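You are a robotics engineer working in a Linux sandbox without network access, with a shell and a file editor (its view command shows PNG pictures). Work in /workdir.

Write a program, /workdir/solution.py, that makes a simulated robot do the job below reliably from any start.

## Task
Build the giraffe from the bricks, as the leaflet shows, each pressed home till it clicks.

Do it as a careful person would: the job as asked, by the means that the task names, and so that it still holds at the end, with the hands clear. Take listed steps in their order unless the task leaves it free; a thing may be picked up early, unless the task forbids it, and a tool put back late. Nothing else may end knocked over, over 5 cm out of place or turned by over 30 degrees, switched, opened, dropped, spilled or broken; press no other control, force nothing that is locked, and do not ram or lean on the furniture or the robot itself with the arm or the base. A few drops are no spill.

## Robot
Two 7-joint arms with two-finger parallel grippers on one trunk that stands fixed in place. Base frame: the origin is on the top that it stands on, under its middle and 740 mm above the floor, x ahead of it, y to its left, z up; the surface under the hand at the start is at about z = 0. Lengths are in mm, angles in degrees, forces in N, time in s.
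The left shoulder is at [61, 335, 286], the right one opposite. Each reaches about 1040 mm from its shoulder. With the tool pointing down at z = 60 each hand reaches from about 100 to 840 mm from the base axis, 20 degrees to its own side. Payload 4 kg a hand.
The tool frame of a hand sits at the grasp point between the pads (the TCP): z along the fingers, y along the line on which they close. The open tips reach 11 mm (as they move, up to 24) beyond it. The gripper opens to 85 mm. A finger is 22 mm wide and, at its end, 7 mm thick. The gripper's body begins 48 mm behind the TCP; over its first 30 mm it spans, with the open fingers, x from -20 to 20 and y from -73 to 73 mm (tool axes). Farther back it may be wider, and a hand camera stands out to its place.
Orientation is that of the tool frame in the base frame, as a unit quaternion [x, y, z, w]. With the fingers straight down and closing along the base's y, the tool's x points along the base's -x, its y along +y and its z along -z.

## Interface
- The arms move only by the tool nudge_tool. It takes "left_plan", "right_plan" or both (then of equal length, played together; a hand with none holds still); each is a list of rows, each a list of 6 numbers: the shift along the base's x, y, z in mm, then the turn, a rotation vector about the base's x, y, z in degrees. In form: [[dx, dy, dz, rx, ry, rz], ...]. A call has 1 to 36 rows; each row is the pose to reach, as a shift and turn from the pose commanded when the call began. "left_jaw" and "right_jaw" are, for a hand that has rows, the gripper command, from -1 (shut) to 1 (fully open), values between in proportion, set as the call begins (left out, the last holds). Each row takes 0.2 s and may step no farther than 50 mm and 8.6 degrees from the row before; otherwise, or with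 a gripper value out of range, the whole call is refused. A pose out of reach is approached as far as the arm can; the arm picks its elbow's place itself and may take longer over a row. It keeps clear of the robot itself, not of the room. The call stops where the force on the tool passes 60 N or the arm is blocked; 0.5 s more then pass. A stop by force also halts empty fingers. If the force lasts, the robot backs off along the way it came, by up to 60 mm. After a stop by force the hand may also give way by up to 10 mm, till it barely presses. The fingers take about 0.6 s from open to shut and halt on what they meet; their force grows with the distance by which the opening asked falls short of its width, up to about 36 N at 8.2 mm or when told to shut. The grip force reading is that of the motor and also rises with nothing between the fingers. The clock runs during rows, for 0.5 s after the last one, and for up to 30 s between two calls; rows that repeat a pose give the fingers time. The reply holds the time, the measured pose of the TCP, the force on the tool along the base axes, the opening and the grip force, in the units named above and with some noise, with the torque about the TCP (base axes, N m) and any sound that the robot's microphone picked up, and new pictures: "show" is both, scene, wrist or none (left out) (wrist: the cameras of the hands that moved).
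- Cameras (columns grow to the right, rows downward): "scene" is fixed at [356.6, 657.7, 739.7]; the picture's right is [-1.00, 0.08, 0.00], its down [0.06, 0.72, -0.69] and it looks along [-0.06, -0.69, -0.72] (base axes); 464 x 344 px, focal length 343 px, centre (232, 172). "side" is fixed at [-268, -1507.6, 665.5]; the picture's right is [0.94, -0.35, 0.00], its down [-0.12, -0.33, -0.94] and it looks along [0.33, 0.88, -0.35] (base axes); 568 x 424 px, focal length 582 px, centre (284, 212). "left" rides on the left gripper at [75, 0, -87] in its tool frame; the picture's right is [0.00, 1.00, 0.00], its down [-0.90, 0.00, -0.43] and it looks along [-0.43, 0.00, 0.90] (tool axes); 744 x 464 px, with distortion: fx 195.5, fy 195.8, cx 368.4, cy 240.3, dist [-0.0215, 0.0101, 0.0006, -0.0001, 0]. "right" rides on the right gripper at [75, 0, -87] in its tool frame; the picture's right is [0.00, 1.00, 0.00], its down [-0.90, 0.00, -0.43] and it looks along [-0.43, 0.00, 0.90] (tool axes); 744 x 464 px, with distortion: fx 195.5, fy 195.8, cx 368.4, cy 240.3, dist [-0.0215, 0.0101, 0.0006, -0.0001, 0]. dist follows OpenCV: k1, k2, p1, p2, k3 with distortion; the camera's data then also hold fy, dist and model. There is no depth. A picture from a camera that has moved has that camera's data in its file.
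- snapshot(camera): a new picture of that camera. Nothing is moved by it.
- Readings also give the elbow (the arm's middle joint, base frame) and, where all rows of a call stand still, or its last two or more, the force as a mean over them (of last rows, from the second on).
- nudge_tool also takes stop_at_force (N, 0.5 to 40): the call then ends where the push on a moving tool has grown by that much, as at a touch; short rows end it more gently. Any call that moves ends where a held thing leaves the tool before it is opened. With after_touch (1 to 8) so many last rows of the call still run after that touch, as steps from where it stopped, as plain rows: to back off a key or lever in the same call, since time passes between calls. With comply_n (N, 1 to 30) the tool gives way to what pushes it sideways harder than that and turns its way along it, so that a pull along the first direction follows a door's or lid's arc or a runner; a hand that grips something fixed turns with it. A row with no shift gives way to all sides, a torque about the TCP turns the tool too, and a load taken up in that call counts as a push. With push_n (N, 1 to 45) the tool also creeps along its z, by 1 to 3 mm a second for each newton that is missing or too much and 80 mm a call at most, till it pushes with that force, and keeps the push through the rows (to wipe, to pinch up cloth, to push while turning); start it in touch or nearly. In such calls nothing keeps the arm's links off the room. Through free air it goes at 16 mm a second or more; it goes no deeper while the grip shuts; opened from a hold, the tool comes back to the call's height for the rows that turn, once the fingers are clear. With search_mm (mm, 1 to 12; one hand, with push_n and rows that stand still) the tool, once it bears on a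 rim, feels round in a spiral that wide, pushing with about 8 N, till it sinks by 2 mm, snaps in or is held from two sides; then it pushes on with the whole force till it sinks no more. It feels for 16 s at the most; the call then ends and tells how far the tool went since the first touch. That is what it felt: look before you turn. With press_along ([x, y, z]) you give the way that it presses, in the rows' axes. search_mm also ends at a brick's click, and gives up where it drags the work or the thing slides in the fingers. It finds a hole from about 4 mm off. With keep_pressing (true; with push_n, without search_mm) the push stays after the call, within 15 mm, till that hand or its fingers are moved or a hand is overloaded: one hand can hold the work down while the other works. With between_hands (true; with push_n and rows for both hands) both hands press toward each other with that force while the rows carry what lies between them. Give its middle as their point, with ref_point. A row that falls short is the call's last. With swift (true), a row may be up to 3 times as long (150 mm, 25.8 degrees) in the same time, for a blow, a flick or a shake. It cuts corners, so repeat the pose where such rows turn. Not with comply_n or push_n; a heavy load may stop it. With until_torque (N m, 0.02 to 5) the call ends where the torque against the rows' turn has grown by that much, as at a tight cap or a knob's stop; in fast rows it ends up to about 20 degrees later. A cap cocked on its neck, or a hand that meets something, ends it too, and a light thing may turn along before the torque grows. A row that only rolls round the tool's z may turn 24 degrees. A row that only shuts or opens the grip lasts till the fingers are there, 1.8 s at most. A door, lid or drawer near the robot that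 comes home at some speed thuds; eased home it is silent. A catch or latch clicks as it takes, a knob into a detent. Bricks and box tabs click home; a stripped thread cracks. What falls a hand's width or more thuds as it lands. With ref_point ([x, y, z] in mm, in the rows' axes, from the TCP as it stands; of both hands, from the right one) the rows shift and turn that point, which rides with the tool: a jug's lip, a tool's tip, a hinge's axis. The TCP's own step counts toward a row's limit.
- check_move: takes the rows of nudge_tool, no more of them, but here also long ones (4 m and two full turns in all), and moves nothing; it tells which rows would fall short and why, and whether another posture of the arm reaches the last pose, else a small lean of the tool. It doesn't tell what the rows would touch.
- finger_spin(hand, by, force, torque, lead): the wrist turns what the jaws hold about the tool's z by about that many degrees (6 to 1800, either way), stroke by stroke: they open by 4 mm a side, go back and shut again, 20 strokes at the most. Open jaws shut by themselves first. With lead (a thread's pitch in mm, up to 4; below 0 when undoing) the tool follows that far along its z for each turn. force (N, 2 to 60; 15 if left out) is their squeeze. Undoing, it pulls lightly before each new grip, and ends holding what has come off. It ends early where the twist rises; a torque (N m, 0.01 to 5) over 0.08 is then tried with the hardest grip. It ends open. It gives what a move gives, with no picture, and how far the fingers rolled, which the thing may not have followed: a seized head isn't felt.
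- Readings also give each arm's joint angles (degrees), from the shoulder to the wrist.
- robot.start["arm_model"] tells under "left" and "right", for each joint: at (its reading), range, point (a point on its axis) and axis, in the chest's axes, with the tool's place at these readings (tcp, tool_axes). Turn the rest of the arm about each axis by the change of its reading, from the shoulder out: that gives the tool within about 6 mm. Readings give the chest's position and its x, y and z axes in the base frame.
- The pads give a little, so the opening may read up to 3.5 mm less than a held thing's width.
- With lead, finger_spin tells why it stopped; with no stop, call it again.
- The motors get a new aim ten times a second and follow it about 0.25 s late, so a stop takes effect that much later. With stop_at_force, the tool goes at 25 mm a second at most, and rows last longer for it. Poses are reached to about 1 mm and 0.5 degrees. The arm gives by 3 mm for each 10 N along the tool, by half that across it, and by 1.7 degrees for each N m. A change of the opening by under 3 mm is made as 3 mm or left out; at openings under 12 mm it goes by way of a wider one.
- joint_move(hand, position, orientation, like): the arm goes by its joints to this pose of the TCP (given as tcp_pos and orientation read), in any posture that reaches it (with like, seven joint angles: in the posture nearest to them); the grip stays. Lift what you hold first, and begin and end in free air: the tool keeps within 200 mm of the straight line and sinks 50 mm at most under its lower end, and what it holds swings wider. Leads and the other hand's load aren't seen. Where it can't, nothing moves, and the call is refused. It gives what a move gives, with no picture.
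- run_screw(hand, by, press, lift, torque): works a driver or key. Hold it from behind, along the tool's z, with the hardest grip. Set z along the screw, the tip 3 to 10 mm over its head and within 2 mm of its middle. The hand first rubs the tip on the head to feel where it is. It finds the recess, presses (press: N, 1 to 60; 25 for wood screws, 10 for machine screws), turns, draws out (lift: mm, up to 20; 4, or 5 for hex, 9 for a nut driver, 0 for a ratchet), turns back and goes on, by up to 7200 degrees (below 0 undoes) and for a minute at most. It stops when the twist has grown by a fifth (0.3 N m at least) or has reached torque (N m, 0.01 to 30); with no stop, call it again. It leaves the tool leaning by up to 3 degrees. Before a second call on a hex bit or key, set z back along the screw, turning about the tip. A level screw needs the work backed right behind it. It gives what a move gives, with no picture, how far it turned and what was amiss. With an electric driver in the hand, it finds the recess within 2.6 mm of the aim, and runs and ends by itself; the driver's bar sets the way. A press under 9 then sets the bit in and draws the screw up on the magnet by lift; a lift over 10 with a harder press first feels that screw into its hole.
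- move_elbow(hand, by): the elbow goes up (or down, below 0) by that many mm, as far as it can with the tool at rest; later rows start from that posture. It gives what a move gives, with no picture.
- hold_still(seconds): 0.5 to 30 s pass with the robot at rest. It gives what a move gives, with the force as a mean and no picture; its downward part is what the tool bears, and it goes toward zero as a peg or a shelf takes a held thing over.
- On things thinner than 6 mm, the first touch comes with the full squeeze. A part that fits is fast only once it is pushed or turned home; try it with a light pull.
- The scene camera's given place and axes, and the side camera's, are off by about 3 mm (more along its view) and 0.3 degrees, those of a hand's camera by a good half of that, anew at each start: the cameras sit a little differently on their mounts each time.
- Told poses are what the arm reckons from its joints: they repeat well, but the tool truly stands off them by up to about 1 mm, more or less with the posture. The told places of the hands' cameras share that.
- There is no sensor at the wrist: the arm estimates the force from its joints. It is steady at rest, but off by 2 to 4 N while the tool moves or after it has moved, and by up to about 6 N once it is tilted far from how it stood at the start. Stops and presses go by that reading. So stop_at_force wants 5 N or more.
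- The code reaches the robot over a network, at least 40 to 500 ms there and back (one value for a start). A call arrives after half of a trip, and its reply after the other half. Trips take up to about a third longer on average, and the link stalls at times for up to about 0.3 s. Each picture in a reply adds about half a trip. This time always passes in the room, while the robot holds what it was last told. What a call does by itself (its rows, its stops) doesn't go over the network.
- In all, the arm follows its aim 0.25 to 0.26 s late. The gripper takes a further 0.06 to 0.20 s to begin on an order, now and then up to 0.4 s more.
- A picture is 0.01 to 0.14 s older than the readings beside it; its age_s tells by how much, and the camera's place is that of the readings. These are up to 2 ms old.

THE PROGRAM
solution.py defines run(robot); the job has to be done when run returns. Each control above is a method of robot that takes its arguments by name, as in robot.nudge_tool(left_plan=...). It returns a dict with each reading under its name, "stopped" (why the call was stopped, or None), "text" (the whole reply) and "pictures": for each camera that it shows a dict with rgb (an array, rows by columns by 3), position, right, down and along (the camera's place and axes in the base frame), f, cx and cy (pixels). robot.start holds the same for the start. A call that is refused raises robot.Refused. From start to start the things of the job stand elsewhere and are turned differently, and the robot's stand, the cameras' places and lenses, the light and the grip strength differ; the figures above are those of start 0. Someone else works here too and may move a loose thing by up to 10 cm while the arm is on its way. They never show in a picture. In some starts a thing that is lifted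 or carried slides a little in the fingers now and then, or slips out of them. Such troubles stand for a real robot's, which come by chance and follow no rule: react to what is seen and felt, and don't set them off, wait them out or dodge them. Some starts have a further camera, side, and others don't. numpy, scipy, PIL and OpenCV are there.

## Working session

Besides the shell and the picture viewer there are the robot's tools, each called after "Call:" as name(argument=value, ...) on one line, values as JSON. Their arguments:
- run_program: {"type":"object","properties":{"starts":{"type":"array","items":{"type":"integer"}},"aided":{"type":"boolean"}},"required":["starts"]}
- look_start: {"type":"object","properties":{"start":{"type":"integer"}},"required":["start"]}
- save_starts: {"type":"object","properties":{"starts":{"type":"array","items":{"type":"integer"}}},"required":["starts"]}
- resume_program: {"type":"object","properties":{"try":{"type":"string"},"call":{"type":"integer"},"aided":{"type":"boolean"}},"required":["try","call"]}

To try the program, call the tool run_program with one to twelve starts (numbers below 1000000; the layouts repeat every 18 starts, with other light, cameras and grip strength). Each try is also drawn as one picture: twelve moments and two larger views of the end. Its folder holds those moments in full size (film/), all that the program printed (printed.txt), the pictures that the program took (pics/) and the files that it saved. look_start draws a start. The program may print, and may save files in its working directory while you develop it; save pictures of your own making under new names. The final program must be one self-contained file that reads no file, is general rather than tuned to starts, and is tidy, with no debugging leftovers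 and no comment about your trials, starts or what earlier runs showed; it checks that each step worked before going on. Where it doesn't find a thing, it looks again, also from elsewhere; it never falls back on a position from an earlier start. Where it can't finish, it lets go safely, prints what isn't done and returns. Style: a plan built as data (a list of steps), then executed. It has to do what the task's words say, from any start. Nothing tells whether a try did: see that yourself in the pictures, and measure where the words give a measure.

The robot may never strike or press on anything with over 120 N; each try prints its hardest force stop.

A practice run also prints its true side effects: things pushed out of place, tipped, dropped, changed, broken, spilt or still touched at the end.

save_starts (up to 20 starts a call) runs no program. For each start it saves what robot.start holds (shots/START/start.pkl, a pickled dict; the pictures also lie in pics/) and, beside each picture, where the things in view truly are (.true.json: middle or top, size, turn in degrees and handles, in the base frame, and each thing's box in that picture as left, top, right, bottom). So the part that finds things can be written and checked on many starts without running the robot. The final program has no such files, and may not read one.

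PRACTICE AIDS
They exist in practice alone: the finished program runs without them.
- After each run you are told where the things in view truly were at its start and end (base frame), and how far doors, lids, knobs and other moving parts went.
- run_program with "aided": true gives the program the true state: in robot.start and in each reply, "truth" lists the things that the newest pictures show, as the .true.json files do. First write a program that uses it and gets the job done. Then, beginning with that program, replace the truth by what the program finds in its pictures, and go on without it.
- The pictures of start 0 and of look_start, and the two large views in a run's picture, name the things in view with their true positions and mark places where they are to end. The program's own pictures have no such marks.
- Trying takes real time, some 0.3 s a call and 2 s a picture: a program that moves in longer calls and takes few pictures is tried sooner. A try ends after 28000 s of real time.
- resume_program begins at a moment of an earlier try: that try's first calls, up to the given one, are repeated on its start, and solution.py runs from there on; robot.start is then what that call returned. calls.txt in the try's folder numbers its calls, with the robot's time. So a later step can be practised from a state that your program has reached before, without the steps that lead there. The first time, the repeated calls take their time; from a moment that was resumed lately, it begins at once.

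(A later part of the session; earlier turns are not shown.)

```bash
cd /workdir; cat parts/70_build.py
```

```text
# ---------------------------------------------------------------------------------------------
# Doing the job
# ---------------------------------------------------------------------------------------------

PRESS_IN_HAND, PRESS_ON_TOP = 23.0, 46.0    # held by its sides, a brick slides under a harder push
# Try by try: how far the brick is slid round on the studs, and about which point beside the aim.
WIGGLES = [(1.2, (0, 0)), (1.6, (0, 0)), (1.2, (0.9, 0)), (1.2, (-0.5, 0.8)), (1.2, (-0.5, -0.8)), (2.2, (0, 0))]
PUSHES = [(0, 0), (5, 0), (-5, 0), (0, 5), (0, -5)]     # try by try, beside the middle of the studs
TRIAL_LIFT = 7.0
BARE_SEAT = 0.09
TRIES_PER_STEP = 8


@dataclass(eq=False)
class Load:
    """The brick in a hand."""
    arm: Arm
    brick: Brick
    width: float
    held: Pose      # the brick in the tool frame
    unmoved: bool = True

    @property
    def there(self):
        return abs(self.arm.opening - self.width) < 3.5

    @property
    def pose(self):
        return self.arm.pose @ self.held


def nearest_turn(shape, pose, like):
    """Of the poses that are the same for this shape, the one that is turned most like another."""
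    return max((pose @ Pose.flat(0, 0, 0, spin) for spin in shape.same_turns),
               key=lambda one: np.trace(one.R.T @ like.R))


def bearers(step):
    """Where along the plate's studs the step's brick has something under it."""
    below = [other.along for other in PLAN if other.bears(step) and other.shape.length <= step.shape.length]
    return below or [step.along]


class Builder:
    def __init__(self, robot):
        self.link = Link(robot)
        self.arms = [Arm(self.link, side) for side in ('left', 'right')]
        self.rng = np.random.default_rng(0)
        self.table, self.load = Table([arm.chain.foot for arm in self.arms]), None
        self.focus = np.array([300.0, 0.0, 0.0])    # where a search begins

    # --- getting about -----------------------------------------------------------------------

    def chooser(self, room=PLANNED_ROOM):
        return Chooser(self.table, self.arms, room)

    def travel(self, arm, q):
        """Take an arm through free air to a posture."""
        other, = (one for one in self.arms if one is not arm)
        balls = [HAND_BALLS, finger_balls(arm.opening)]
        if self.load and self.load.arm is arm:
            balls.append(held_balls(self.load.brick.shape, self.load.held))
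        obstacles = self.table.overhead() + other.chain.capsules(other.q)
        way = arm.chain.route(arm.q, q, np.vstack(balls), obstacles, self.rng)
        if way is None:
            arm.unreached.append(arm.chain.pose(q))
            raise Trouble(f'the {arm.side} arm finds no free way')
        for waypoint in way:
            for piece in arm.chain.split(arm.q, waypoint):
                arm.swing(piece)

    def park(self, arm):
        if np.abs(arm.q - arm.parked).max() > 12:
            self.travel(arm, arm.parked)

    def go(self, stop):
        """Bring the hand to the pose before a stop, with the other arm out of the way."""
        self.park(*(one for one in self.arms if one is not stop.arm))
        if np.abs(stop.arm.q - stop.q).max() > 3 or gap(stop.arm.pose.p, stop.before.p) > 8:
            self.travel(stop.arm, stop.q)

    # --- looking -----------------------------------------------------------------------------

    def hand(self, arm):
        """What hides part of the table from that hand's camera."""
        solids = hand_solids(arm.pose, arm.opening)
        if self.load and self.load.arm is arm:
            return np.concatenate([solids, model_of(self.load.brick.shape).at(self.load.pose).solids])
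        return solids

    def sight_plate(self, arm, view):
        """The plate's pose in this picture, or None. Its height also trims the camera's place."""
        plate = self.table.locate_plate(view, self.hand(arm))
        if plate and np.linalg.norm(plate.p - view.pose.p) < 420 and arm.pose.R[2, 2] < -0.9:
            error = plate.p[2]
            if abs(arm.camera_trim + error) < 7:
                arm.camera_trim += error
                view.pose, plate = view.pose.shifted(-error * UP), plate.shifted(-error * UP)
        return plate

    def take_in(self, arm, view):
        plate = self.table.plate
        if plate is None or in_sight(view, plate.apply(rim_marks(0, 5)), self.hand(arm)).mean() > 0.5:
            self.sight_plate(arm, view)
        self.table.notice(view, self.hand(arm))

    def look_at(self, point, distance):
        yaws = np.arange(0, 360, 45) + self.rng.uniform(0, 45)
        stop = self.chooser().lookout(point, distance, yaws, pitches=(0, -25, -50))
        note('look_at', point, distance, stop and stop.arm.side)  #DEV
        if stop:
            self.go(stop)
            self.take_in(stop.arm, stop.arm.picture())
            self.table.visited.append(stop.tool)

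    def look_again(self, brick):
        self.table.bricks.remove(brick)
        self.look_at(brick.middle, 200)

    def sweep(self, done, distance, looks=16):
        """Look at the parts of the table not yet seen, the near ones first, until done() holds."""
        table = self.table
        for _ in range(looks):
            cells = table.cells[table.unseen]
            if done() or not len(cells):
                return
            crowd = (np.linalg.norm(cells[:, None] - cells, axis=2) < distance / 2).sum(1)
            point = cells[(np.sqrt(crowd) - np.linalg.norm(cells - self.focus, axis=1) / 110).argmax()]
            table.unseen &= np.linalg.norm(table.cells - point, axis=1) > 70
            self.look_at(point, distance)

    def survey(self):
        """Find the leaflet, the plate and as many bricks as the plan has."""
        views = {name: View(picture) for name, picture in self.link.readings['pictures'].items()}
        stand = find_leaflet(list(views.values()))
        for arm in self.arms:
            if stand is None:
                arm.move(arm.aim.shifted(150 * UP), stride=40)
                views[arm.side] = arm.picture()
                stand = find_leaflet(list(views.values()))
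        edge = stand and find_back_edge(list(views.values()), stand)
        self.table = table = Table([arm.chain.foot for arm in self.arms], stand, edge)
        for arm in self.arms:
            self.take_in(arm, views[arm.side])
        self.sweep(lambda: table.plate and not any(map(table.lacks, BRICK_COLOURS)), 300, looks=3)
        if table.plate is None:
            self.find_plate()

    def find_plate(self):
        """Look for the plate where it was, then all over the table."""
        table, before = self.table, self.table.plate
        if before:
            self.look_at(before.p + (table.height + 20) * UP, 210)
        for distance in (330, 260):
            table.unseen[:] = True
            self.sweep(lambda: table.plate is not before, distance)
        if table.plate is before:
            raise DeadEnd('the base plate is not to be seen')

    def find(self, step):
        """The known bricks that may be of the step's kind; where there is none, look for one."""
        table = self.table

        def fitting():
            return [brick for brick in table.bricks if brick.score > GOOD_FIT and brick.may_be_for(step)]

        def check_doubtful():
            alike = [brick for brick in table.bricks if brick.colour == step.colour]
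            lacking = table.lacks(step.colour)
            for brick in sorted(alike, key=lambda one: ((one.score > GOOD_FIT) == lacking, -one.seen_from)):
                if not fitting() and brick in table.bricks and not all(brick.rank[:2]):
                    self.look_again(brick)

        for distance in (280, 230, 280):
            self.sweep(lambda: fitting() or not table.lacks(step.colour), distance)
            check_doubtful()
            self.sweep(fitting, distance)
            check_doubtful()
            if fitting():
                return fitting()
            table.unseen[:] = True
            for brick in table.bricks:
                brick.seen_from = np.inf
        raise DeadEnd('no such brick is to be seen')

    def sight_load(self, view):
        """Bring the held brick's place in the hand up to date; object if it isn't what it should be."""
        load, tool = self.load, self.load.arm.pose
        model, hand = model_of(load.brick.shape), hand_solids(tool, load.arm.opening)
        guess = load.pose
        frame = np.c_[unit(np.cross(tool.R[:, 1], UP)), tool.R[:, 1], UP]
        kept, _ = slide(view, model, guess, hand, (0.8, 0.8, 0), (5, 4, 0), frame)
        kept, score = refine(view, model, kept, (3, 3, 0.6 if load.unmoved else 1.0, 0.2, 0.3, 0.3), hand, frame)
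        middle = Pose(tool.apply([0, 0, tip_reach(load.width) - 6]), frame)
        tried = [slide(view, model, middle @ Pose(np.zeros(3), turn('y', pitch)) @ middle.inverse() @ kept,
                       hand, (1.5, 0, 1.5), (8, 0, 7), frame) for pitch in range(-36, 37, 6)]
        free = max(tried, key=lambda one: one[1])[0]
        for _ in range(2):
            free, free_score = refine(view, model, free, (3, 3, 3, 0.3, 4, 0.3), hand, frame)
        apart = np.linalg.norm(free.apply(model.points) - kept.apply(model.points), axis=1).max()
        gain = evidence(view, model, free, hand) / max(evidence(view, model, kept, hand), 0.1)
        note('load', (tool.inverse() @ kept).p, score, 'free', frame.T @ (free.p - kept.p), frame.T @ rotvec(free.R @ kept.R.T), free_score, gain)  #DEV
        if apart > 1.5 and gain > 1.06:
            kept, score, load.unmoved = free, free_score, False
        elif load.unmoved:
            kept = Pose(kept.p, guess.R)
        if score < GOOD_FIT:
            raise Trouble('the brick in the hand is not seen as expected')
        seen = tool.inverse() @ kept
        load.held = tool.inverse() @ kept.shifted((guess.p[2] - kept.p[2]) * UP) if load.unmoved else seen
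        return seen

    # --- taking and leaving ------------------------------------------------------------------

    def choose(self, step):
        """The next transfer that brings a brick to the step's seat or nearer, or clears the way to one.

        A brick that has fallen on the plate goes first.
        """
        found, chooser = self.find(step), self.chooser()
        for bricks in (list(filter(self.table.on_plate, found)), found):
            direct = list(filter(None, (chooser.direct(brick, step) for brick in bricks
                                        if brick.is_for(step) and not self.table.on_plate(brick))))
            if direct:
                return min(direct, key=lambda transfer: transfer.cost)
            for brick in sorted(bricks, key=lambda one: not one.is_for(step)):
                transfer = chooser.relay(brick, step if brick.is_for(step) else None, self.rng)
                if transfer:
                    return transfer
        for brick in self.table.around(found):
            transfer = chooser.relay(brick, None, self.rng)
            if transfer:
                return transfer
        self.look_again(found[0])
        raise Trouble('no arm can get at the brick')

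    def take(self, transfer):
        """Look at the brick from close by and, if it lies as believed, pick it up."""
        arm, grip, planned = transfer.take.arm, transfer.grip, transfer.take.tool
        opening = grip.width + TAKING_ROOM
        self.go(transfer.take)
        arm.move(transfer.take.before, opening=opening, rest=2)
        view = arm.picture()
        if shows(view, transfer.brick, self.table.covers(self.hand(arm))):
            transfer.brick.seen_from = np.inf
        self.take_in(arm, view)
        self.table.visited.append(planned)
        for brick in self.table.bricks:
            if brick.is_for(transfer.brick) and all(brick.rank[:2]):
                pose = nearest_turn(brick.shape, brick.pose, planned @ grip.tool.inverse())
                tool = pose @ grip.tool
                stop = tool.near(planned) and self.chooser(LEAST_ROOM).at_table(arm, tool, opening, brick)
                if stop:
                    break
        else:
            if transfer.brick in self.table.bricks:
                self.look_again(transfer.brick)
            return False
        self.table.bricks.remove(brick)
        self.focus = brick.pose.p
        arm.retreat = stop.before
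        arm.move(stop.before.towards(tool, 0.4), rest=1)
        view, others = arm.picture(), self.table.covers(self.hand(arm))
        note('last look', shows(view, brick, others, 0.5), fit_in_place(view, brick, others), brick.score)  #DEV
        if shows(view, brick, others, 0.5) and fit_in_place(view, brick, others) < brick.score / 3:
            self.withdraw(arm)
            self.look_at(brick.middle, 200)
            return False
        arm.move(tool, stride=8, stop_at_force=12)
        arm.move(tool, opening=0, rest=3)
        held = grip.tool.inverse()
        held = held.shifted((arm.pose.inverse().apply(pose.p) - held.p) * [1, 0, 1])
        self.load = Load(arm, brick, grip.width, held)
        if not self.load.there:
            self.load = None
            arm.move(tool, opening=opening, rest=3)
            raise Trouble('the fingers did not close on the brick as meant')
        return True

    def withdraw(self, arm):
        """Go back into free air from between the bricks."""
        target, arm.retreat = arm.retreat, None
        if target:
            arm.move(target)

    def release(self):
        arm, width = self.load.arm, self.load.width
        self.load = None
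        arm.move(arm.aim, opening=width + LEAVING_ROOM, rest=3)
        self.withdraw(arm)

    def set_down(self, stop, settles):
        """Leave the held brick on the table, to settle in that pose."""
        arm, brick = stop.arm, self.load.brick
        self.go(stop)
        view = arm.picture()
        self.take_in(arm, view)
        if not self.chooser(LEAST_ROOM).at_table(arm, stop.tool, self.load.width + LEAVING_ROOM, None):
            raise Trouble('the spot on the table is not free')
        with suppress(Trouble):
            self.sight_load(view)
        lowest = (stop.tool @ self.load.held).apply(hull_of(brick.shape))[:, 2].min()
        tool = stop.tool.shifted(max(0.5 - lowest, -1.0) * UP)
        arm.retreat = stop.before
        arm.move(stop.before.towards(tool, 0.7))
        with suppress(Trouble):
            arm.move(tool, stride=3, rest=1, stop_at_force=8)
        self.release()
        self.focus = settles.p
        self.table.bricks.append(replace(brick, pose=settles, seen_from=np.inf))
        self.take_in(arm, arm.picture())

    def fetch(self, step):
        """Get the step's brick into a hand, in a grip that can seat it.

        Gives the stop at the seat, or None for a brick that clings to the plate already.
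        """
        for _ in range(10):
            transfer = self.choose(step)
            note('transfer', step, transfer.take.arm.side, transfer.brick.pose.p, 'tool z', transfer.take.tool.R[:, 2], 'to', transfer.settles and transfer.settles.p, transfer.leave.tool.R[:, 2])  #DEV
            if not self.take(transfer):
                continue
            arm, brick = self.load.arm, self.load.brick
            if brick.upright and brick.pose.p[2] > 3 and not self.try_lift(arm):
                if brick.is_for(step) and gap(brick.pose.p, (self.table.plate @ step.seat).p) < 5:
                    return None
                self.release()
                raise Trouble('a brick clings to the plate where it does not belong')
            self.withdraw(arm)
            if transfer.settles is None:
                return transfer.leave
            self.set_down(transfer.leave, transfer.settles)
        raise Trouble('the brick could not be taken')

    # --- seating -----------------------------------------------------------------------------

    def home_pose(self, step, view, plate):
        """The tool's pose at which the held brick is home, as this picture has it."""
        if plate is None:
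            raise Trouble('the plate is not where it was')
        held = self.sight_load(view)
        seat = nearest_turn(step.shape, plate @ step.seat, self.load.pose)
        seat = Pose.flat(*seat.p, seat.yaw)
        home = seat @ held.inverse()
        tips = held.inverse().apply([(x, 0, tip_reach(self.load.width)) for x in (-11, 11)])
        hold = (plate.inverse() @ seat).apply(tips.mean(0))[0] / STUD_PITCH - step.along - step.hold_at
        note('home', (seat.inverse() @ self.load.arm.pose @ held).p, rotvec((seat.inverse() @ self.load.arm.pose @ held).R), 'tips', tips[:, 2], hold, 'dz', (self.load.arm.pose @ held).p[2] - self.load.pose.p[2], plate.p[2])  #DEV
        lowest = STUD_HEIGHT + 0.3 if step.level in (0, 3) else 1.0
        if tips[:, 2].min() < lowest or tips[:, 2].mean() > 15 or abs(hold) > 0.5 or home.R[2, 2] > -0.9:
            raise Trouble('the brick has slid too far in the fingers')
        return home

    def approach(self, step, stop):
        """Bring the held brick to just over its seat, following the plate if that has moved."""
        arm = stop.arm
        for attempt in range(5):
            self.go(stop)
            view = arm.picture()
            plate = self.sight_plate(arm, view)
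            if attempt == 0 and not (plate and self.table.plate_sure):
                self.find_plate()
                continue
            home = self.home_pose(step, view, plate)
            stop = self.chooser(LEAST_ROOM).at_seat(arm, home, self.load.width + LEAVING_ROOM, step)
            if stop is None:
                raise Trouble('the seat is out of reach in this grip')
            if gap(home.p, arm.pose.p) < 14:
                break
        else:
            raise Trouble('the hand does not get over the seat')
        if self.table.seat_shows(view, plate, step, self.hand(arm)) < BARE_SEAT:
            raise Trouble('the seat is not bare')
        aside = sum(2.0 * np.sign(step.along - other.along) * self.table.plate.R[:, 0]
                    for other in self.table.built
                    if other.level == step.level and abs(step.along - other.along) == 2)
        arm.retreat = stop.before
        arm.move(stop.before.shifted(aside), home.shifted(aside + 28 * UP))
        arm.move(home.shifted(aside + 15 * UP), home.shifted(aside / 4 + 12 * UP), stride=7, rest=1)

    def wiggle(self, arm, home, radius):
        """Set the brick lightly on the studs and slide it round there, so that it drops between them."""
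        touch = home.shifted(1.8 * UP)
        arm.move(home.shifted(9 * UP), touch, stride=1.0)
        touch = touch.shifted((touch.p - arm.pose.p) * [0.7, 0.7, 0])
        shares = np.linspace(0, 1, int(14 * radius))[1:]
        angles = self.rng.uniform(0, 2 * np.pi) + 2 * np.pi * (0.6 + radius) * shares
        spiral = radius * np.sqrt(shares)[:, None] * np.c_[np.cos(angles), np.sin(angles), 0 * angles]
        note('  touch', arm.pose.p - home.p, arm.read('wrist_force'))  #DEV
        arm.move(*map(touch.shifted, spiral), touch)
        note('  wiggled', arm.pose.p - home.p, arm.read('wrist_force'))  #DEV

    def press(self, arm, home, limit, idle, due):
        """Push down toward a height until the joins due have clicked or the force is at its limit; ease off."""
        force = np.zeros(3)
        target = arm.aim.shifted((home - 3 - arm.aim.p[2]) * UP)
        with suppress(Trouble):
            while True:
                force = arm.weigh(target) - idle
                note('  press', arm.aim.p[2] - home, arm.pose.p[2] - home, force, self.link.joins - due)  #DEV
                if (self.link.joins >= due or force[2] > limit - 2 or arm.pose.p[2] < home - 2.5
                        or arm.aim.p[2] < home - 1.3 * SAG * limit - 2):
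                    break
                deeper = np.clip(SAG * (limit - force[2]), 1, limit / 9)
                target = arm.aim.shifted(0.1 * force * [1, 1, 0] - deeper * UP)
        arm.move(Pose(arm.pose.p + 0.03 * force[2] * UP, arm.aim.R), stride=6, rest=1)

    def try_lift(self, arm):
        """Lift the held brick a little. Gives the picture from there and the plate, or None if that came too."""
        start = arm.aim
        arm.move(start.shifted(TRIAL_LIFT * UP), stride=3, rest=1)
        view = arm.picture()
        plate = self.table.locate_plate(view, self.hand(arm), TRIAL_LIFT / 2)
        note('lift', plate and plate.p[2])  #DEV
        if plate and plate.p[2] < TRIAL_LIFT / 2:
            return view, plate
        arm.move(start, stride=2, rest=1)
        return None

    def press_in(self, step, due):
        """Work the held brick onto its studs, until it clicks or at least clings to them."""
        arm, heard = self.load.arm, self.link.clicks
        view = arm.picture()
        sight = view, self.table.locate_plate(view, self.hand(arm))
        for radius, beside in WIGGLES:
            home = self.home_pose(step, *sight)
            if gap(home.p, arm.pose.p) > 5:
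                raise Trouble('the plate or the brick has moved')
            home = home.shifted(TEST_OFFSET())  #DEV
            idle = arm.read('wrist_force')
            self.wiggle(arm, home.shifted([*beside, 0]), radius)
            self.press(arm, home.p[2], PRESS_IN_HAND, idle, due)
            if self.link.clicks > heard:
                return
            if not self.load.there:
                raise Trouble('the brick has left the fingers')
            if arm.pose.p[2] < home.p[2] + 1:
                return
            sight = self.try_lift(arm)
            if sight is None:
                return
        raise Trouble('the brick does not find its studs')

    def push(self, arm, point):
        """Push on a point with the lower edge of the shut fingers. Gives how much higher it was met."""
        rot = arm.aim.R
        edge = 7 * np.clip(-rot[2, 0] / 0.05, -1, 1) * rot[:, 0] * [1, 1, 0]
        home = Pose(point - edge - tip_reach(0) * rot[:, 2] + PAD_HALF_WIDTH * abs(rot[2, 0]) * UP, rot)
        arm.retreat = Pose(np.r_[home.p[:2], max(arm.aim.p[2], home.p[2] + 12)], rot)
        arm.move(arm.retreat, home.shifted(7 * UP), rest=1)
        self.press(arm, home.p[2] - 8 * abs(rot[2, 0]), PRESS_ON_TOP, arm.read('wrist_force'), self.link.joins + 1)
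        proud = arm.pose.p[2] - home.p[2]
        self.withdraw(arm)
        return proud

    def press_on_top(self, arm, step, due):
        """Push a brick over each thing that bears it, and round there till it clicks. True if it is home."""
        seat = self.table.plate @ step.seat
        arm.move(arm.aim, opening=0, rest=3)
        for x, y in PUSHES:
            points = [((along - step.along) * STUD_PITCH - 6 * step.shape.sloped + x * (1 - step.shape.sloped / 2),
                       y, BRICK_HEIGHT + STUD_HEIGHT) for along in bearers(step)]
            proud = max([self.push(arm, point) for point in seat.apply(points)])
            note('pushed', x, y, proud, self.link.joins - due)  #DEV
            if self.link.joins >= due or proud > 2.5:
                break
        arm.move(arm.aim.shifted(10 * UP), opening=46, rest=3)
        return self.link.joins >= due or proud < 1

    def build(self, step):
        """Fetch the step's brick and seat it; finish from above what the grip could not press."""
        stop = self.fetch(step)
        arm, due = self.load.arm, self.link.joins + 1
        if stop:
            self.approach(step, stop)
            self.press_in(step, due)
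        self.release()
        clicked = self.link.joins >= due
        if clicked:
            self.table.built.append(step)
        view = arm.picture()
        plate = self.sight_plate(arm, view)
        if not plate or self.table.brick_shows(view, plate, step, self.hand(arm)) < GOOD_FIT:
            raise Trouble('the brick is not seen on its seat')
        if not clicked:
            if not self.press_on_top(arm, step, due):
                raise Trouble('the brick did not go home')
            self.table.built.append(step)
        elif len(bearers(step)) > 1:
            self.press_on_top(arm, step, due)

    def inspect(self):
        """Look at the giraffe from its side, and strike off what isn't there."""
        table = self.table
        yaws = table.plate.yaw + np.array([90, -90, 70, -70, 110, -110, 45, -45, 135, -135])
        point = table.plate.p + (table.height + 20) * UP
        stop = self.chooser().lookout(point, 240, yaws, pitches=(30, -50, -35))
        if stop:
            self.go(stop)
            view = stop.arm.picture()
            plate = self.sight_plate(stop.arm, view)
            if plate:
                table.check_build(view, plate, self.hand(stop.arm))
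            table.notice(view, self.hand(stop.arm))

    # --- when something goes wrong -----------------------------------------------------------

    def free_hands(self):
        """Get the hands empty and into free air."""
        if self.load:
            self.load.arm.move(self.load.arm.aim, opening=0, rest=3)
            if not self.load.there:
                self.focus, self.load = self.load.arm.pose.p * [1, 1, 0], None
        for arm in self.arms:
            self.withdraw(arm)
        if self.load:
            load = self.load
            found = self.chooser().resting_place(load.arm, load.brick.shape, load.held, load.width, self.rng)
            if found is None:
                raise Trouble('there is no place to set the brick down')
            self.set_down(*found)

    def recover(self, step):
        """Take stock after a mishap: the plate, what stands on it, and a brick that may have fallen."""
        self.free_hands()
        self.table.unseen[:] = True
        self.find_plate()
        if self.table.built:
            self.inspect()
        self.sweep(lambda: step is None or not self.table.lacks(step.colour), 250, looks=3)

    def carry_out(self, plan):
        """Do the steps in their order, taking up the work again after each mishap."""
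        mishaps, troubled = Counter(), False
        while True:
            step = next((step for step in plan if step not in self.table.built), None)
            try:
                if troubled:
                    self.recover(step)
                    troubled = False
                elif step:
                    self.build(step)
                else:
                    self.inspect()
                    if len(self.table.built) == len(plan):
                        return
            except Exception as trouble:
                if not isinstance(trouble, Trouble): print(traceback.format_exc())  #DEV
                print(f'{step or "at the end"}: {trouble}')
                mishaps[step], troubled = mishaps[step] + 1, True
                if mishaps[step] >= TRIES_PER_STEP or isinstance(trouble, DeadEnd):
                    return

    def finish(self):
        """Leave nothing in the hands and take both arms clear."""
        with suppress(Trouble):
            self.free_hands()
        if self.load:
            arm = self.load.arm
            arm.retreat = arm.aim
            with suppress(Trouble):
                arm.move(arm.aim.shifted(-arm.aim.p[2] * UP), stop_at_force=8)
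            with suppress(Trouble):
                self.release()
        for arm in sorted(self.arms, key=lambda one: -one.pose.p[2]):
            with suppress(Trouble):
                self.withdraw(arm)
                self.park(arm)


def run(robot):
    builder = Builder(robot)
    try:
        builder.survey()
        builder.carry_out(PLAN)
    except Trouble as trouble:
        print(trouble)
    builder.finish()
    left = [step for step in PLAN if step not in builder.table.built]
    print('\n'.join(f'Not done: {step}' for step in left) or 'The giraffe is built.')
```

```bash
cd /workdir; cat parts/00_head.py parts/05_plan.py parts/10_geom.py parts/20_kin.py
```

```text
"""Build the leaflet's giraffe on the base plate.

The job is the list PLAN. For each brick in it the robot looks, picks the brick up, lines it up
with the studs by the hand camera, presses it home and checks the seat.
Lengths are in mm, angles in degrees, forces in N.
"""
import itertools
from collections import Counter, namedtuple
from contextlib import suppress
from dataclasses import dataclass, replace
from functools import cached_property, lru_cache

import cv2
import numpy as np
from scipy.spatial.transform import Rotation

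# ---------------------------------------------------------------------------------------------
# The plan
# ---------------------------------------------------------------------------------------------

STUD_PITCH, STUD_HEIGHT, BRICK_HEIGHT, PLATE_HEIGHT = 16.0, 4.3, 19.2, 6.4


@dataclass(frozen=True)
class Shape:
    name: str
    length: int                 # studs along its x
    width: int = 2
    height: float = BRICK_HEIGHT
    sloped: bool = False        # the slope runs down toward +x

    @property
    def size(self):
        return np.array([self.length * STUD_PITCH - 0.2, self.width * STUD_PITCH - 0.2, self.height])

    @property
    def same_turns(self):
        """Turns about z that leave the shape as it is."""
        return (0,) if self.sloped else (0, 90, 180, 270) if self.length == self.width else (0, 180)


SQUARE = Shape('2x2 brick', 2)
SLOPE = Shape('sloped brick', 2, sloped=True)
FOUR = Shape('2x4 brick', 4)
SIX = Shape('2x6 brick', 6)
PLATE = Shape('base plate', 12, 6, PLATE_HEIGHT)


@dataclass(frozen=True)
class Step:
    """One brick on the plate's two middle rows. The plate's x points the way the giraffe looks."""
    panel: int
    colour: str
    shape: Shape
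    along: int          # its middle, in studs from the plate's middle
    level: int
    yaw: int = 0
    hold_at: int = 0    # where to hold and press it, in studs from its own middle

    def __str__(self):
        return f'leaflet step {self.panel}, {self.colour} {self.shape.name}'

    @property
    def seat(self):
        return Pose.flat(self.along * STUD_PITCH, 0, PLATE_HEIGHT + self.level * BRICK_HEIGHT, self.yaw)

    def bears(self, other):
        return (other.level == self.level + 1
                and abs(other.along - self.along) < (other.shape.length + self.shape.length) / 2)


PLAN = [
    Step(2, 'brown', SQUARE, along=-4, level=0),
    Step(2, 'brown', SQUARE, along=0, level=0),
    Step(2, 'lime', SQUARE, along=4, level=0),
    Step(3, 'yellow', SQUARE, along=-4, level=1),
    Step(3, 'yellow', SQUARE, along=0, level=1),
    Step(3, 'lime', SLOPE, along=4, level=1),
    Step(4, 'yellow', SIX, along=-2, level=2),
    Step(5, 'orange', SQUARE, along=-2, level=3),
    Step(5, 'yellow', SLOPE, along=-4, level=3, yaw=180),
    Step(5, 'yellow', SQUARE, along=0, level=3),
    Step(6, 'orange', SQUARE, along=0, level=4),
    Step(7, 'yellow', SQUARE, along=0, level=5),
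    Step(8, 'orange', SQUARE, along=0, level=6),
    Step(9, 'yellow', FOUR, along=1, level=7, hold_at=-1),
    Step(10, 'brown', SLOPE, along=0, level=8),
]


# ---------------------------------------------------------------------------------------------
# Geometry
# ---------------------------------------------------------------------------------------------

UP = np.array([0.0, 0.0, 1.0])


def unit(v):
    v = np.asarray(v, float)
    return v / np.maximum(np.linalg.norm(v, axis=-1, keepdims=True), 1e-9)


def turn(axis, degrees):
    """Rotation matrix about the x, y or z axis."""
    return Rotation.from_euler(axis, degrees, degrees=True).as_matrix()


def rotvec(matrix):
    return Rotation.from_matrix(matrix).as_rotvec(degrees=True)


@dataclass(frozen=True, eq=False)
class Pose:
    """A rigid placement: position p and rotation matrix R."""
    p: np.ndarray
    R: np.ndarray

    @staticmethod
    def flat(x, y, z=0.0, yaw=0.0):
        return Pose(np.array([x, y, z], float), turn('z', yaw))

    def __matmul__(self, other):
        return Pose(self.p + self.R @ other.p, self.R @ other.R)

    def inverse(self):
        return Pose(-self.R.T @ self.p, self.R.T)

    def apply(self, points):
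        return np.asarray(points, float) @ self.R.T + self.p

    def shifted(self, by):
        return Pose(self.p + by, self.R)

    def turned(self, rot, pivot):
        """Turned by rot about a point that is given in its own frame."""
        return Pose(self.apply(pivot) - rot @ self.R @ pivot, rot @ self.R)

    def near(self, other, distance=15.0, angle=13.0):
        return (np.linalg.norm(self.p - other.p) < distance
                and np.linalg.norm(rotvec(self.R @ other.R.T)) < angle)

    def towards(self, other, share):
        step = Rotation.from_rotvec(share * rotvec(other.R @ self.R.T), degrees=True).as_matrix()
        return Pose(self.p + share * (other.p - self.p), step @ self.R)

    @property
    def yaw(self):
        return float(np.degrees(np.arctan2(self.R[1, 0], self.R[0, 0])))


def tool_down(yaw, pitch=0.0):
    """Fingers down; the hand looks along yaw and its fingers lean that way by pitch."""
    return turn('z', yaw) @ turn('y', 180.0 - pitch)


def gap(a, b):
    """Distance between two places on the table."""
    return float(np.hypot(a[0] - b[0], a[1] - b[1]))


@dataclass(eq=False)
class Box:
    pose: Pose
    half: np.ndarray

    def distance(self, points):
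        over = np.abs((points - self.pose.p) @ self.pose.R) - self.half
        return np.linalg.norm(np.maximum(over, 0), axis=-1) + np.minimum(over.max(-1), 0)


@dataclass(eq=False)
class Capsule:
    a: np.ndarray
    b: np.ndarray
    radius: float

    def distance(self, points):
        axis, offset = np.subtract(self.b, self.a), points - self.a
        share = np.clip((offset * axis).sum(-1) / (axis * axis).sum(-1), 0, 1)
        return np.linalg.norm(offset - share[..., None] * axis, axis=-1) - self.radius


# ---------------------------------------------------------------------------------------------
# The robot's body: kinematics, clearance, routes
# ---------------------------------------------------------------------------------------------

TRUNK = [Capsule((0, 0, -20), (0, 0, 15), 52), Capsule((0, 0, 0), (0, 0, 100), 38),
         Box(Pose.flat(-25, 0, 103), np.array([100, 30, 18])),
         Capsule((-5, 0, 115), (-145, 0, 660), 22), Capsule((-140, 0, 660), (-90, 0, 850), 75)]

# Balls (x, y, z, radius) in the tool frame that cover the hand behind the fingers.
HAND_BALLS = np.array(
    [(0, 0, z, 42) for z in range(-280, -119, 32)]
    + [(0, 0, -100, 36), (0, -18, -72, 26), (0, 18, -72, 26), (-43, 0, -96, 22), (-43, 0, -116, 22),
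       (55, 0, -116, 14), (82, -9, -100, 21), (82, 9, -100, 21),
       (58, -30, -156, 24), (58, 0, -156, 24), (58, 30, -156, 24)], float)
HAND_CAMERA = np.array([75.0, 0, -87])
JOINT_MARGIN = np.array([6, 6, 6, 4, 6, 5, 5])


def tip_reach(opening):
    """How far the finger tips stand beyond the TCP; they swing on a link as they close."""
    return float(np.sqrt(57.0 ** 2 - (opening / 2 - 5) ** 2) - 32.5)


def finger_balls(opening):
    y, z = opening / 2, tip_reach(opening)
    one = ([(x, y + 3.5, z - 4, 4.5) for x in (-7.5, 0, 7.5)]
           + [(x, y + 4, z - back, 6) for x in (-6, 6) for back in (13, 23, 33)]
           + [(x, y + 14, z - 46, 14) for x in (-6, 6)]
           + [(0, y / 2 + 32, z - 64, 21), (0, y / 2 + 28, -72, 21)])
    return np.array(one + [(x, -y, z, r) for x, y, z, r in one], float)


class Chain:
    """Kinematics of one arm, for many postures at once."""

    def __init__(self, model, chest):
        self.at = np.array(model['at'])
        self.low, self.high = np.array(model['range']).T + np.outer([1, -1], JOINT_MARGIN)
        self.points = chest.apply(model['point'])
        self.axes = unit(model['axis']) @ chest.R.T
        self.tool = chest @ Pose(np.array(model['tcp']),
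                                 Rotation.from_matrix(np.array(model['tool_axes']).T).as_matrix())
        self.foot = self.points[0] * [1, 1, 0]
        self.column = Capsule(self.foot, self.foot + UP * self.points[1, 2], 58)

    def forward(self, q):
        """Joint places, joint axes, TCP places and tool rotations of the postures q."""
        angles = np.radians(np.atleast_2d(q) - self.at)
        count = len(angles)
        rot, shift = np.tile(np.eye(3), (count, 1, 1)), np.zeros((count, 3))
        points, axes = np.empty((2, count, 7, 3))
        for i, (point, axis) in enumerate(zip(self.points, self.axes)):
            points[:, i], axes[:, i] = rot @ point + shift, rot @ axis
            cross, angle = np.cross(np.eye(3), axis), angles[:, i, None, None]
            rot = rot @ (np.eye(3) + np.sin(angle) * cross + (1 - np.cos(angle)) * (cross @ cross))
            shift = points[:, i] - rot @ point
        return points, axes, rot @ self.tool.p + shift, rot @ self.tool.R

    def pose(self, q):
        _, _, place, rot = self.forward(q)
        return Pose(place[0], rot[0])

    def solve(self, places, rots, seeds, keep_swivel=False, rounds=40):
        """Postures near the seeds that reach the poses, and which of them do."""
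        q, lever = np.array(seeds, float), 250.0
        for _ in range(rounds):
            points, axes, place, rot = self.forward(q)
            twist = Rotation.from_matrix(rots @ rot.transpose(0, 2, 1)).as_rotvec()
            error = np.hstack([places - place, lever * twist])
            reached = np.linalg.norm(error, axis=1) < 0.3
            if reached.all():
                break
            jac = np.concatenate([np.cross(axes, place[:, None] - points), lever * axes], 2)
            if keep_swivel:
                jac[:, 2] = 0
            normal = jac.transpose(0, 2, 1) @ jac + 50 * np.eye(6)
            step = np.degrees(jac @ np.linalg.solve(normal, error[..., None]))[..., 0]
            q += step / np.maximum(1, np.abs(step).max(1, keepdims=True) / 20)
            q[:, 3] = np.clip(q[:, 3], self.low[3], self.high[3])
            if keep_swivel:
                q = (q + 180) % 360 - 180
        return q, reached & ((q >= self.low) & (q <= self.high)).all(1)

    def postures(self, pose):
        """The elbow-up postures that reach a pose, the plainest first."""
        wrist = pose.apply(self.tool.inverse().apply(self.points[5]))
        span = np.linalg.norm(wrist - self.points[1])
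        if not 235 < span < 740:
            return []
        heading = np.degrees(np.arctan2(*(wrist - self.foot)[1::-1])) * self.axes[0, 2]
        seeds = np.array([(heading, span / 12, swivel, 200 - span / 4.2, 0, bend, 0)
                          for swivel in (0, 25, -25) for bend in (45, -45)])
        _, axes, _, rot = self.forward(seeds)
        side = rot[:, :, 1]
        seeds[:, 6] = np.degrees(np.arctan2((np.cross(side, pose.R[:, 1]) * axes[:, 6]).sum(1),
                                            side @ pose.R[:, 1]))
        q, good = self.solve(pose.p, pose.R, seeds, keep_swivel=True)
        found = []
        for one in sorted(q[good], key=self.strain):
            if all(np.abs(one - other).max() > 5 for other in found):
                found.append(one)
        return found

    def strain(self, q):
        """How awkward a posture is: twisted, or near the ends of its joints."""
        room = np.minimum(q - self.low, self.high - q)
        return abs(q[2]) / 25 + abs(q[4]) / 60 + (np.maximum(0, 1 - room / 14) ** 2).sum() * 3

    def follow(self, q, poses):
        """Postures along a short way of the tool, or None where a joint runs out."""
        way, good = self.solve(np.array([pose.p for pose in poses]),
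                               np.array([pose.R for pose in poses]), [q] * len(poses), rounds=15)
        return way if good.all() else None

    def capsules(self, q):
        """The arm as an obstacle to the other one."""
        (points,), _, (place,), (rot,) = self.forward(q)
        return [self.column, Capsule(points[1], points[3], 68), Capsule(points[3], points[5], 55),
                Capsule(points[5], place - 140 * rot[:, 2], 50),
                Capsule(place - 120 * rot[:, 2], place - 60 * rot[:, 2], 105)]

    def clearance(self, q, tool_balls, obstacles):
        """For each posture, the free space round the arm and round each of the tool's balls."""
        points, _, place, rot = self.forward(q)
        shares = np.linspace(0, 1, 7)[:, None]
        upper = points[:, None, 1] + shares[2:] * (points[:, None, 3] - points[:, None, 1])
        fore = points[:, None, 3] + shares[1:] * (points[:, None, 5] - points[:, None, 3])
        hand = place[:, None] + tool_balls[:, :3] @ rot.transpose(0, 2, 1)
        centres = np.concatenate([upper, fore, hand], 1)
        radii = np.r_[[60] * 5, [52] * 6, tool_balls[:, 3]]
        free = centres[..., 2].copy()
        for obstacle in obstacles:
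            free = np.minimum(free, obstacle.distance(centres))
        own = np.minimum(self.column.distance(hand),
                         Capsule(points[:, None, 1], points[:, None, 3], 55).distance(hand))
        free[:, 11:] = np.minimum(free[:, 11:], own)
        return free - radii

    def route(self, start, goal, tool_balls, obstacles, rng):
        """Waypoints of a free way through joint space, or None."""
        ends = self.clearance(np.array([start, goal]), tool_balls, obstacles)
        needed = np.minimum(ends.min(0) - 3, 25)

        def line(a, b):
            return np.linspace(a, b, int(np.abs(a - b).max() / 2) + 3)

        def free(a, b):
            return all((self.clearance(q, tool_balls, obstacles) >= needed).all()
                       for q in (line(a, b)[::6], line(a, b)))

        def near(q):
            spread = rng.uniform(0.2, 1.5) * np.array([25, 25, 8, 25, 15, 25, 30])
            lean_back = np.array([0, -0.6, 0, 0, 0, 0, 0])
            return np.clip(q + spread * (rng.normal(size=7) + lean_back), self.low, self.high)

        def length(way):
            return np.abs(np.diff(way, axis=0)).max(1).sum()

        if free(start, goal):
            return [goal]
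        ways, outs, ins = [], [], []
        for attempt in range(400):
            via = near(start + rng.uniform() * (goal - start))
            leaves, arrives = free(start, via), free(via, goal)
            if leaves and arrives:
                ways.append([start, via, goal])
            elif leaves:
                outs.append(via)
                ways += [[start, via, other, goal] for other in ins[-4:] if free(via, other)]
            elif arrives:
                ins.append(via)
                ways += [[start, other, via, goal] for other in outs[-4:] if free(other, via)]
            if len(ways) >= 8 or (ways and attempt > 60):
                break
        return min(ways, key=length)[1:] if ways else None

    def split(self, start, goal):
        """Cut a joint move into pieces along which the tool stays near a straight line."""
        _, _, places, _ = self.forward(np.linspace(start, goal, 15))
        stray = Capsule(places[0], places[-1] + 1e-3, 0).distance(places).max()
        sink = min(places[0, 2], places[-1, 2]) - places[:, 2].min()
        if stray < 150 and sink < 35:
            return [goal]
        middle = (start + goal) / 2
        return self.split(start, middle) + self.split(middle, goal)
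```

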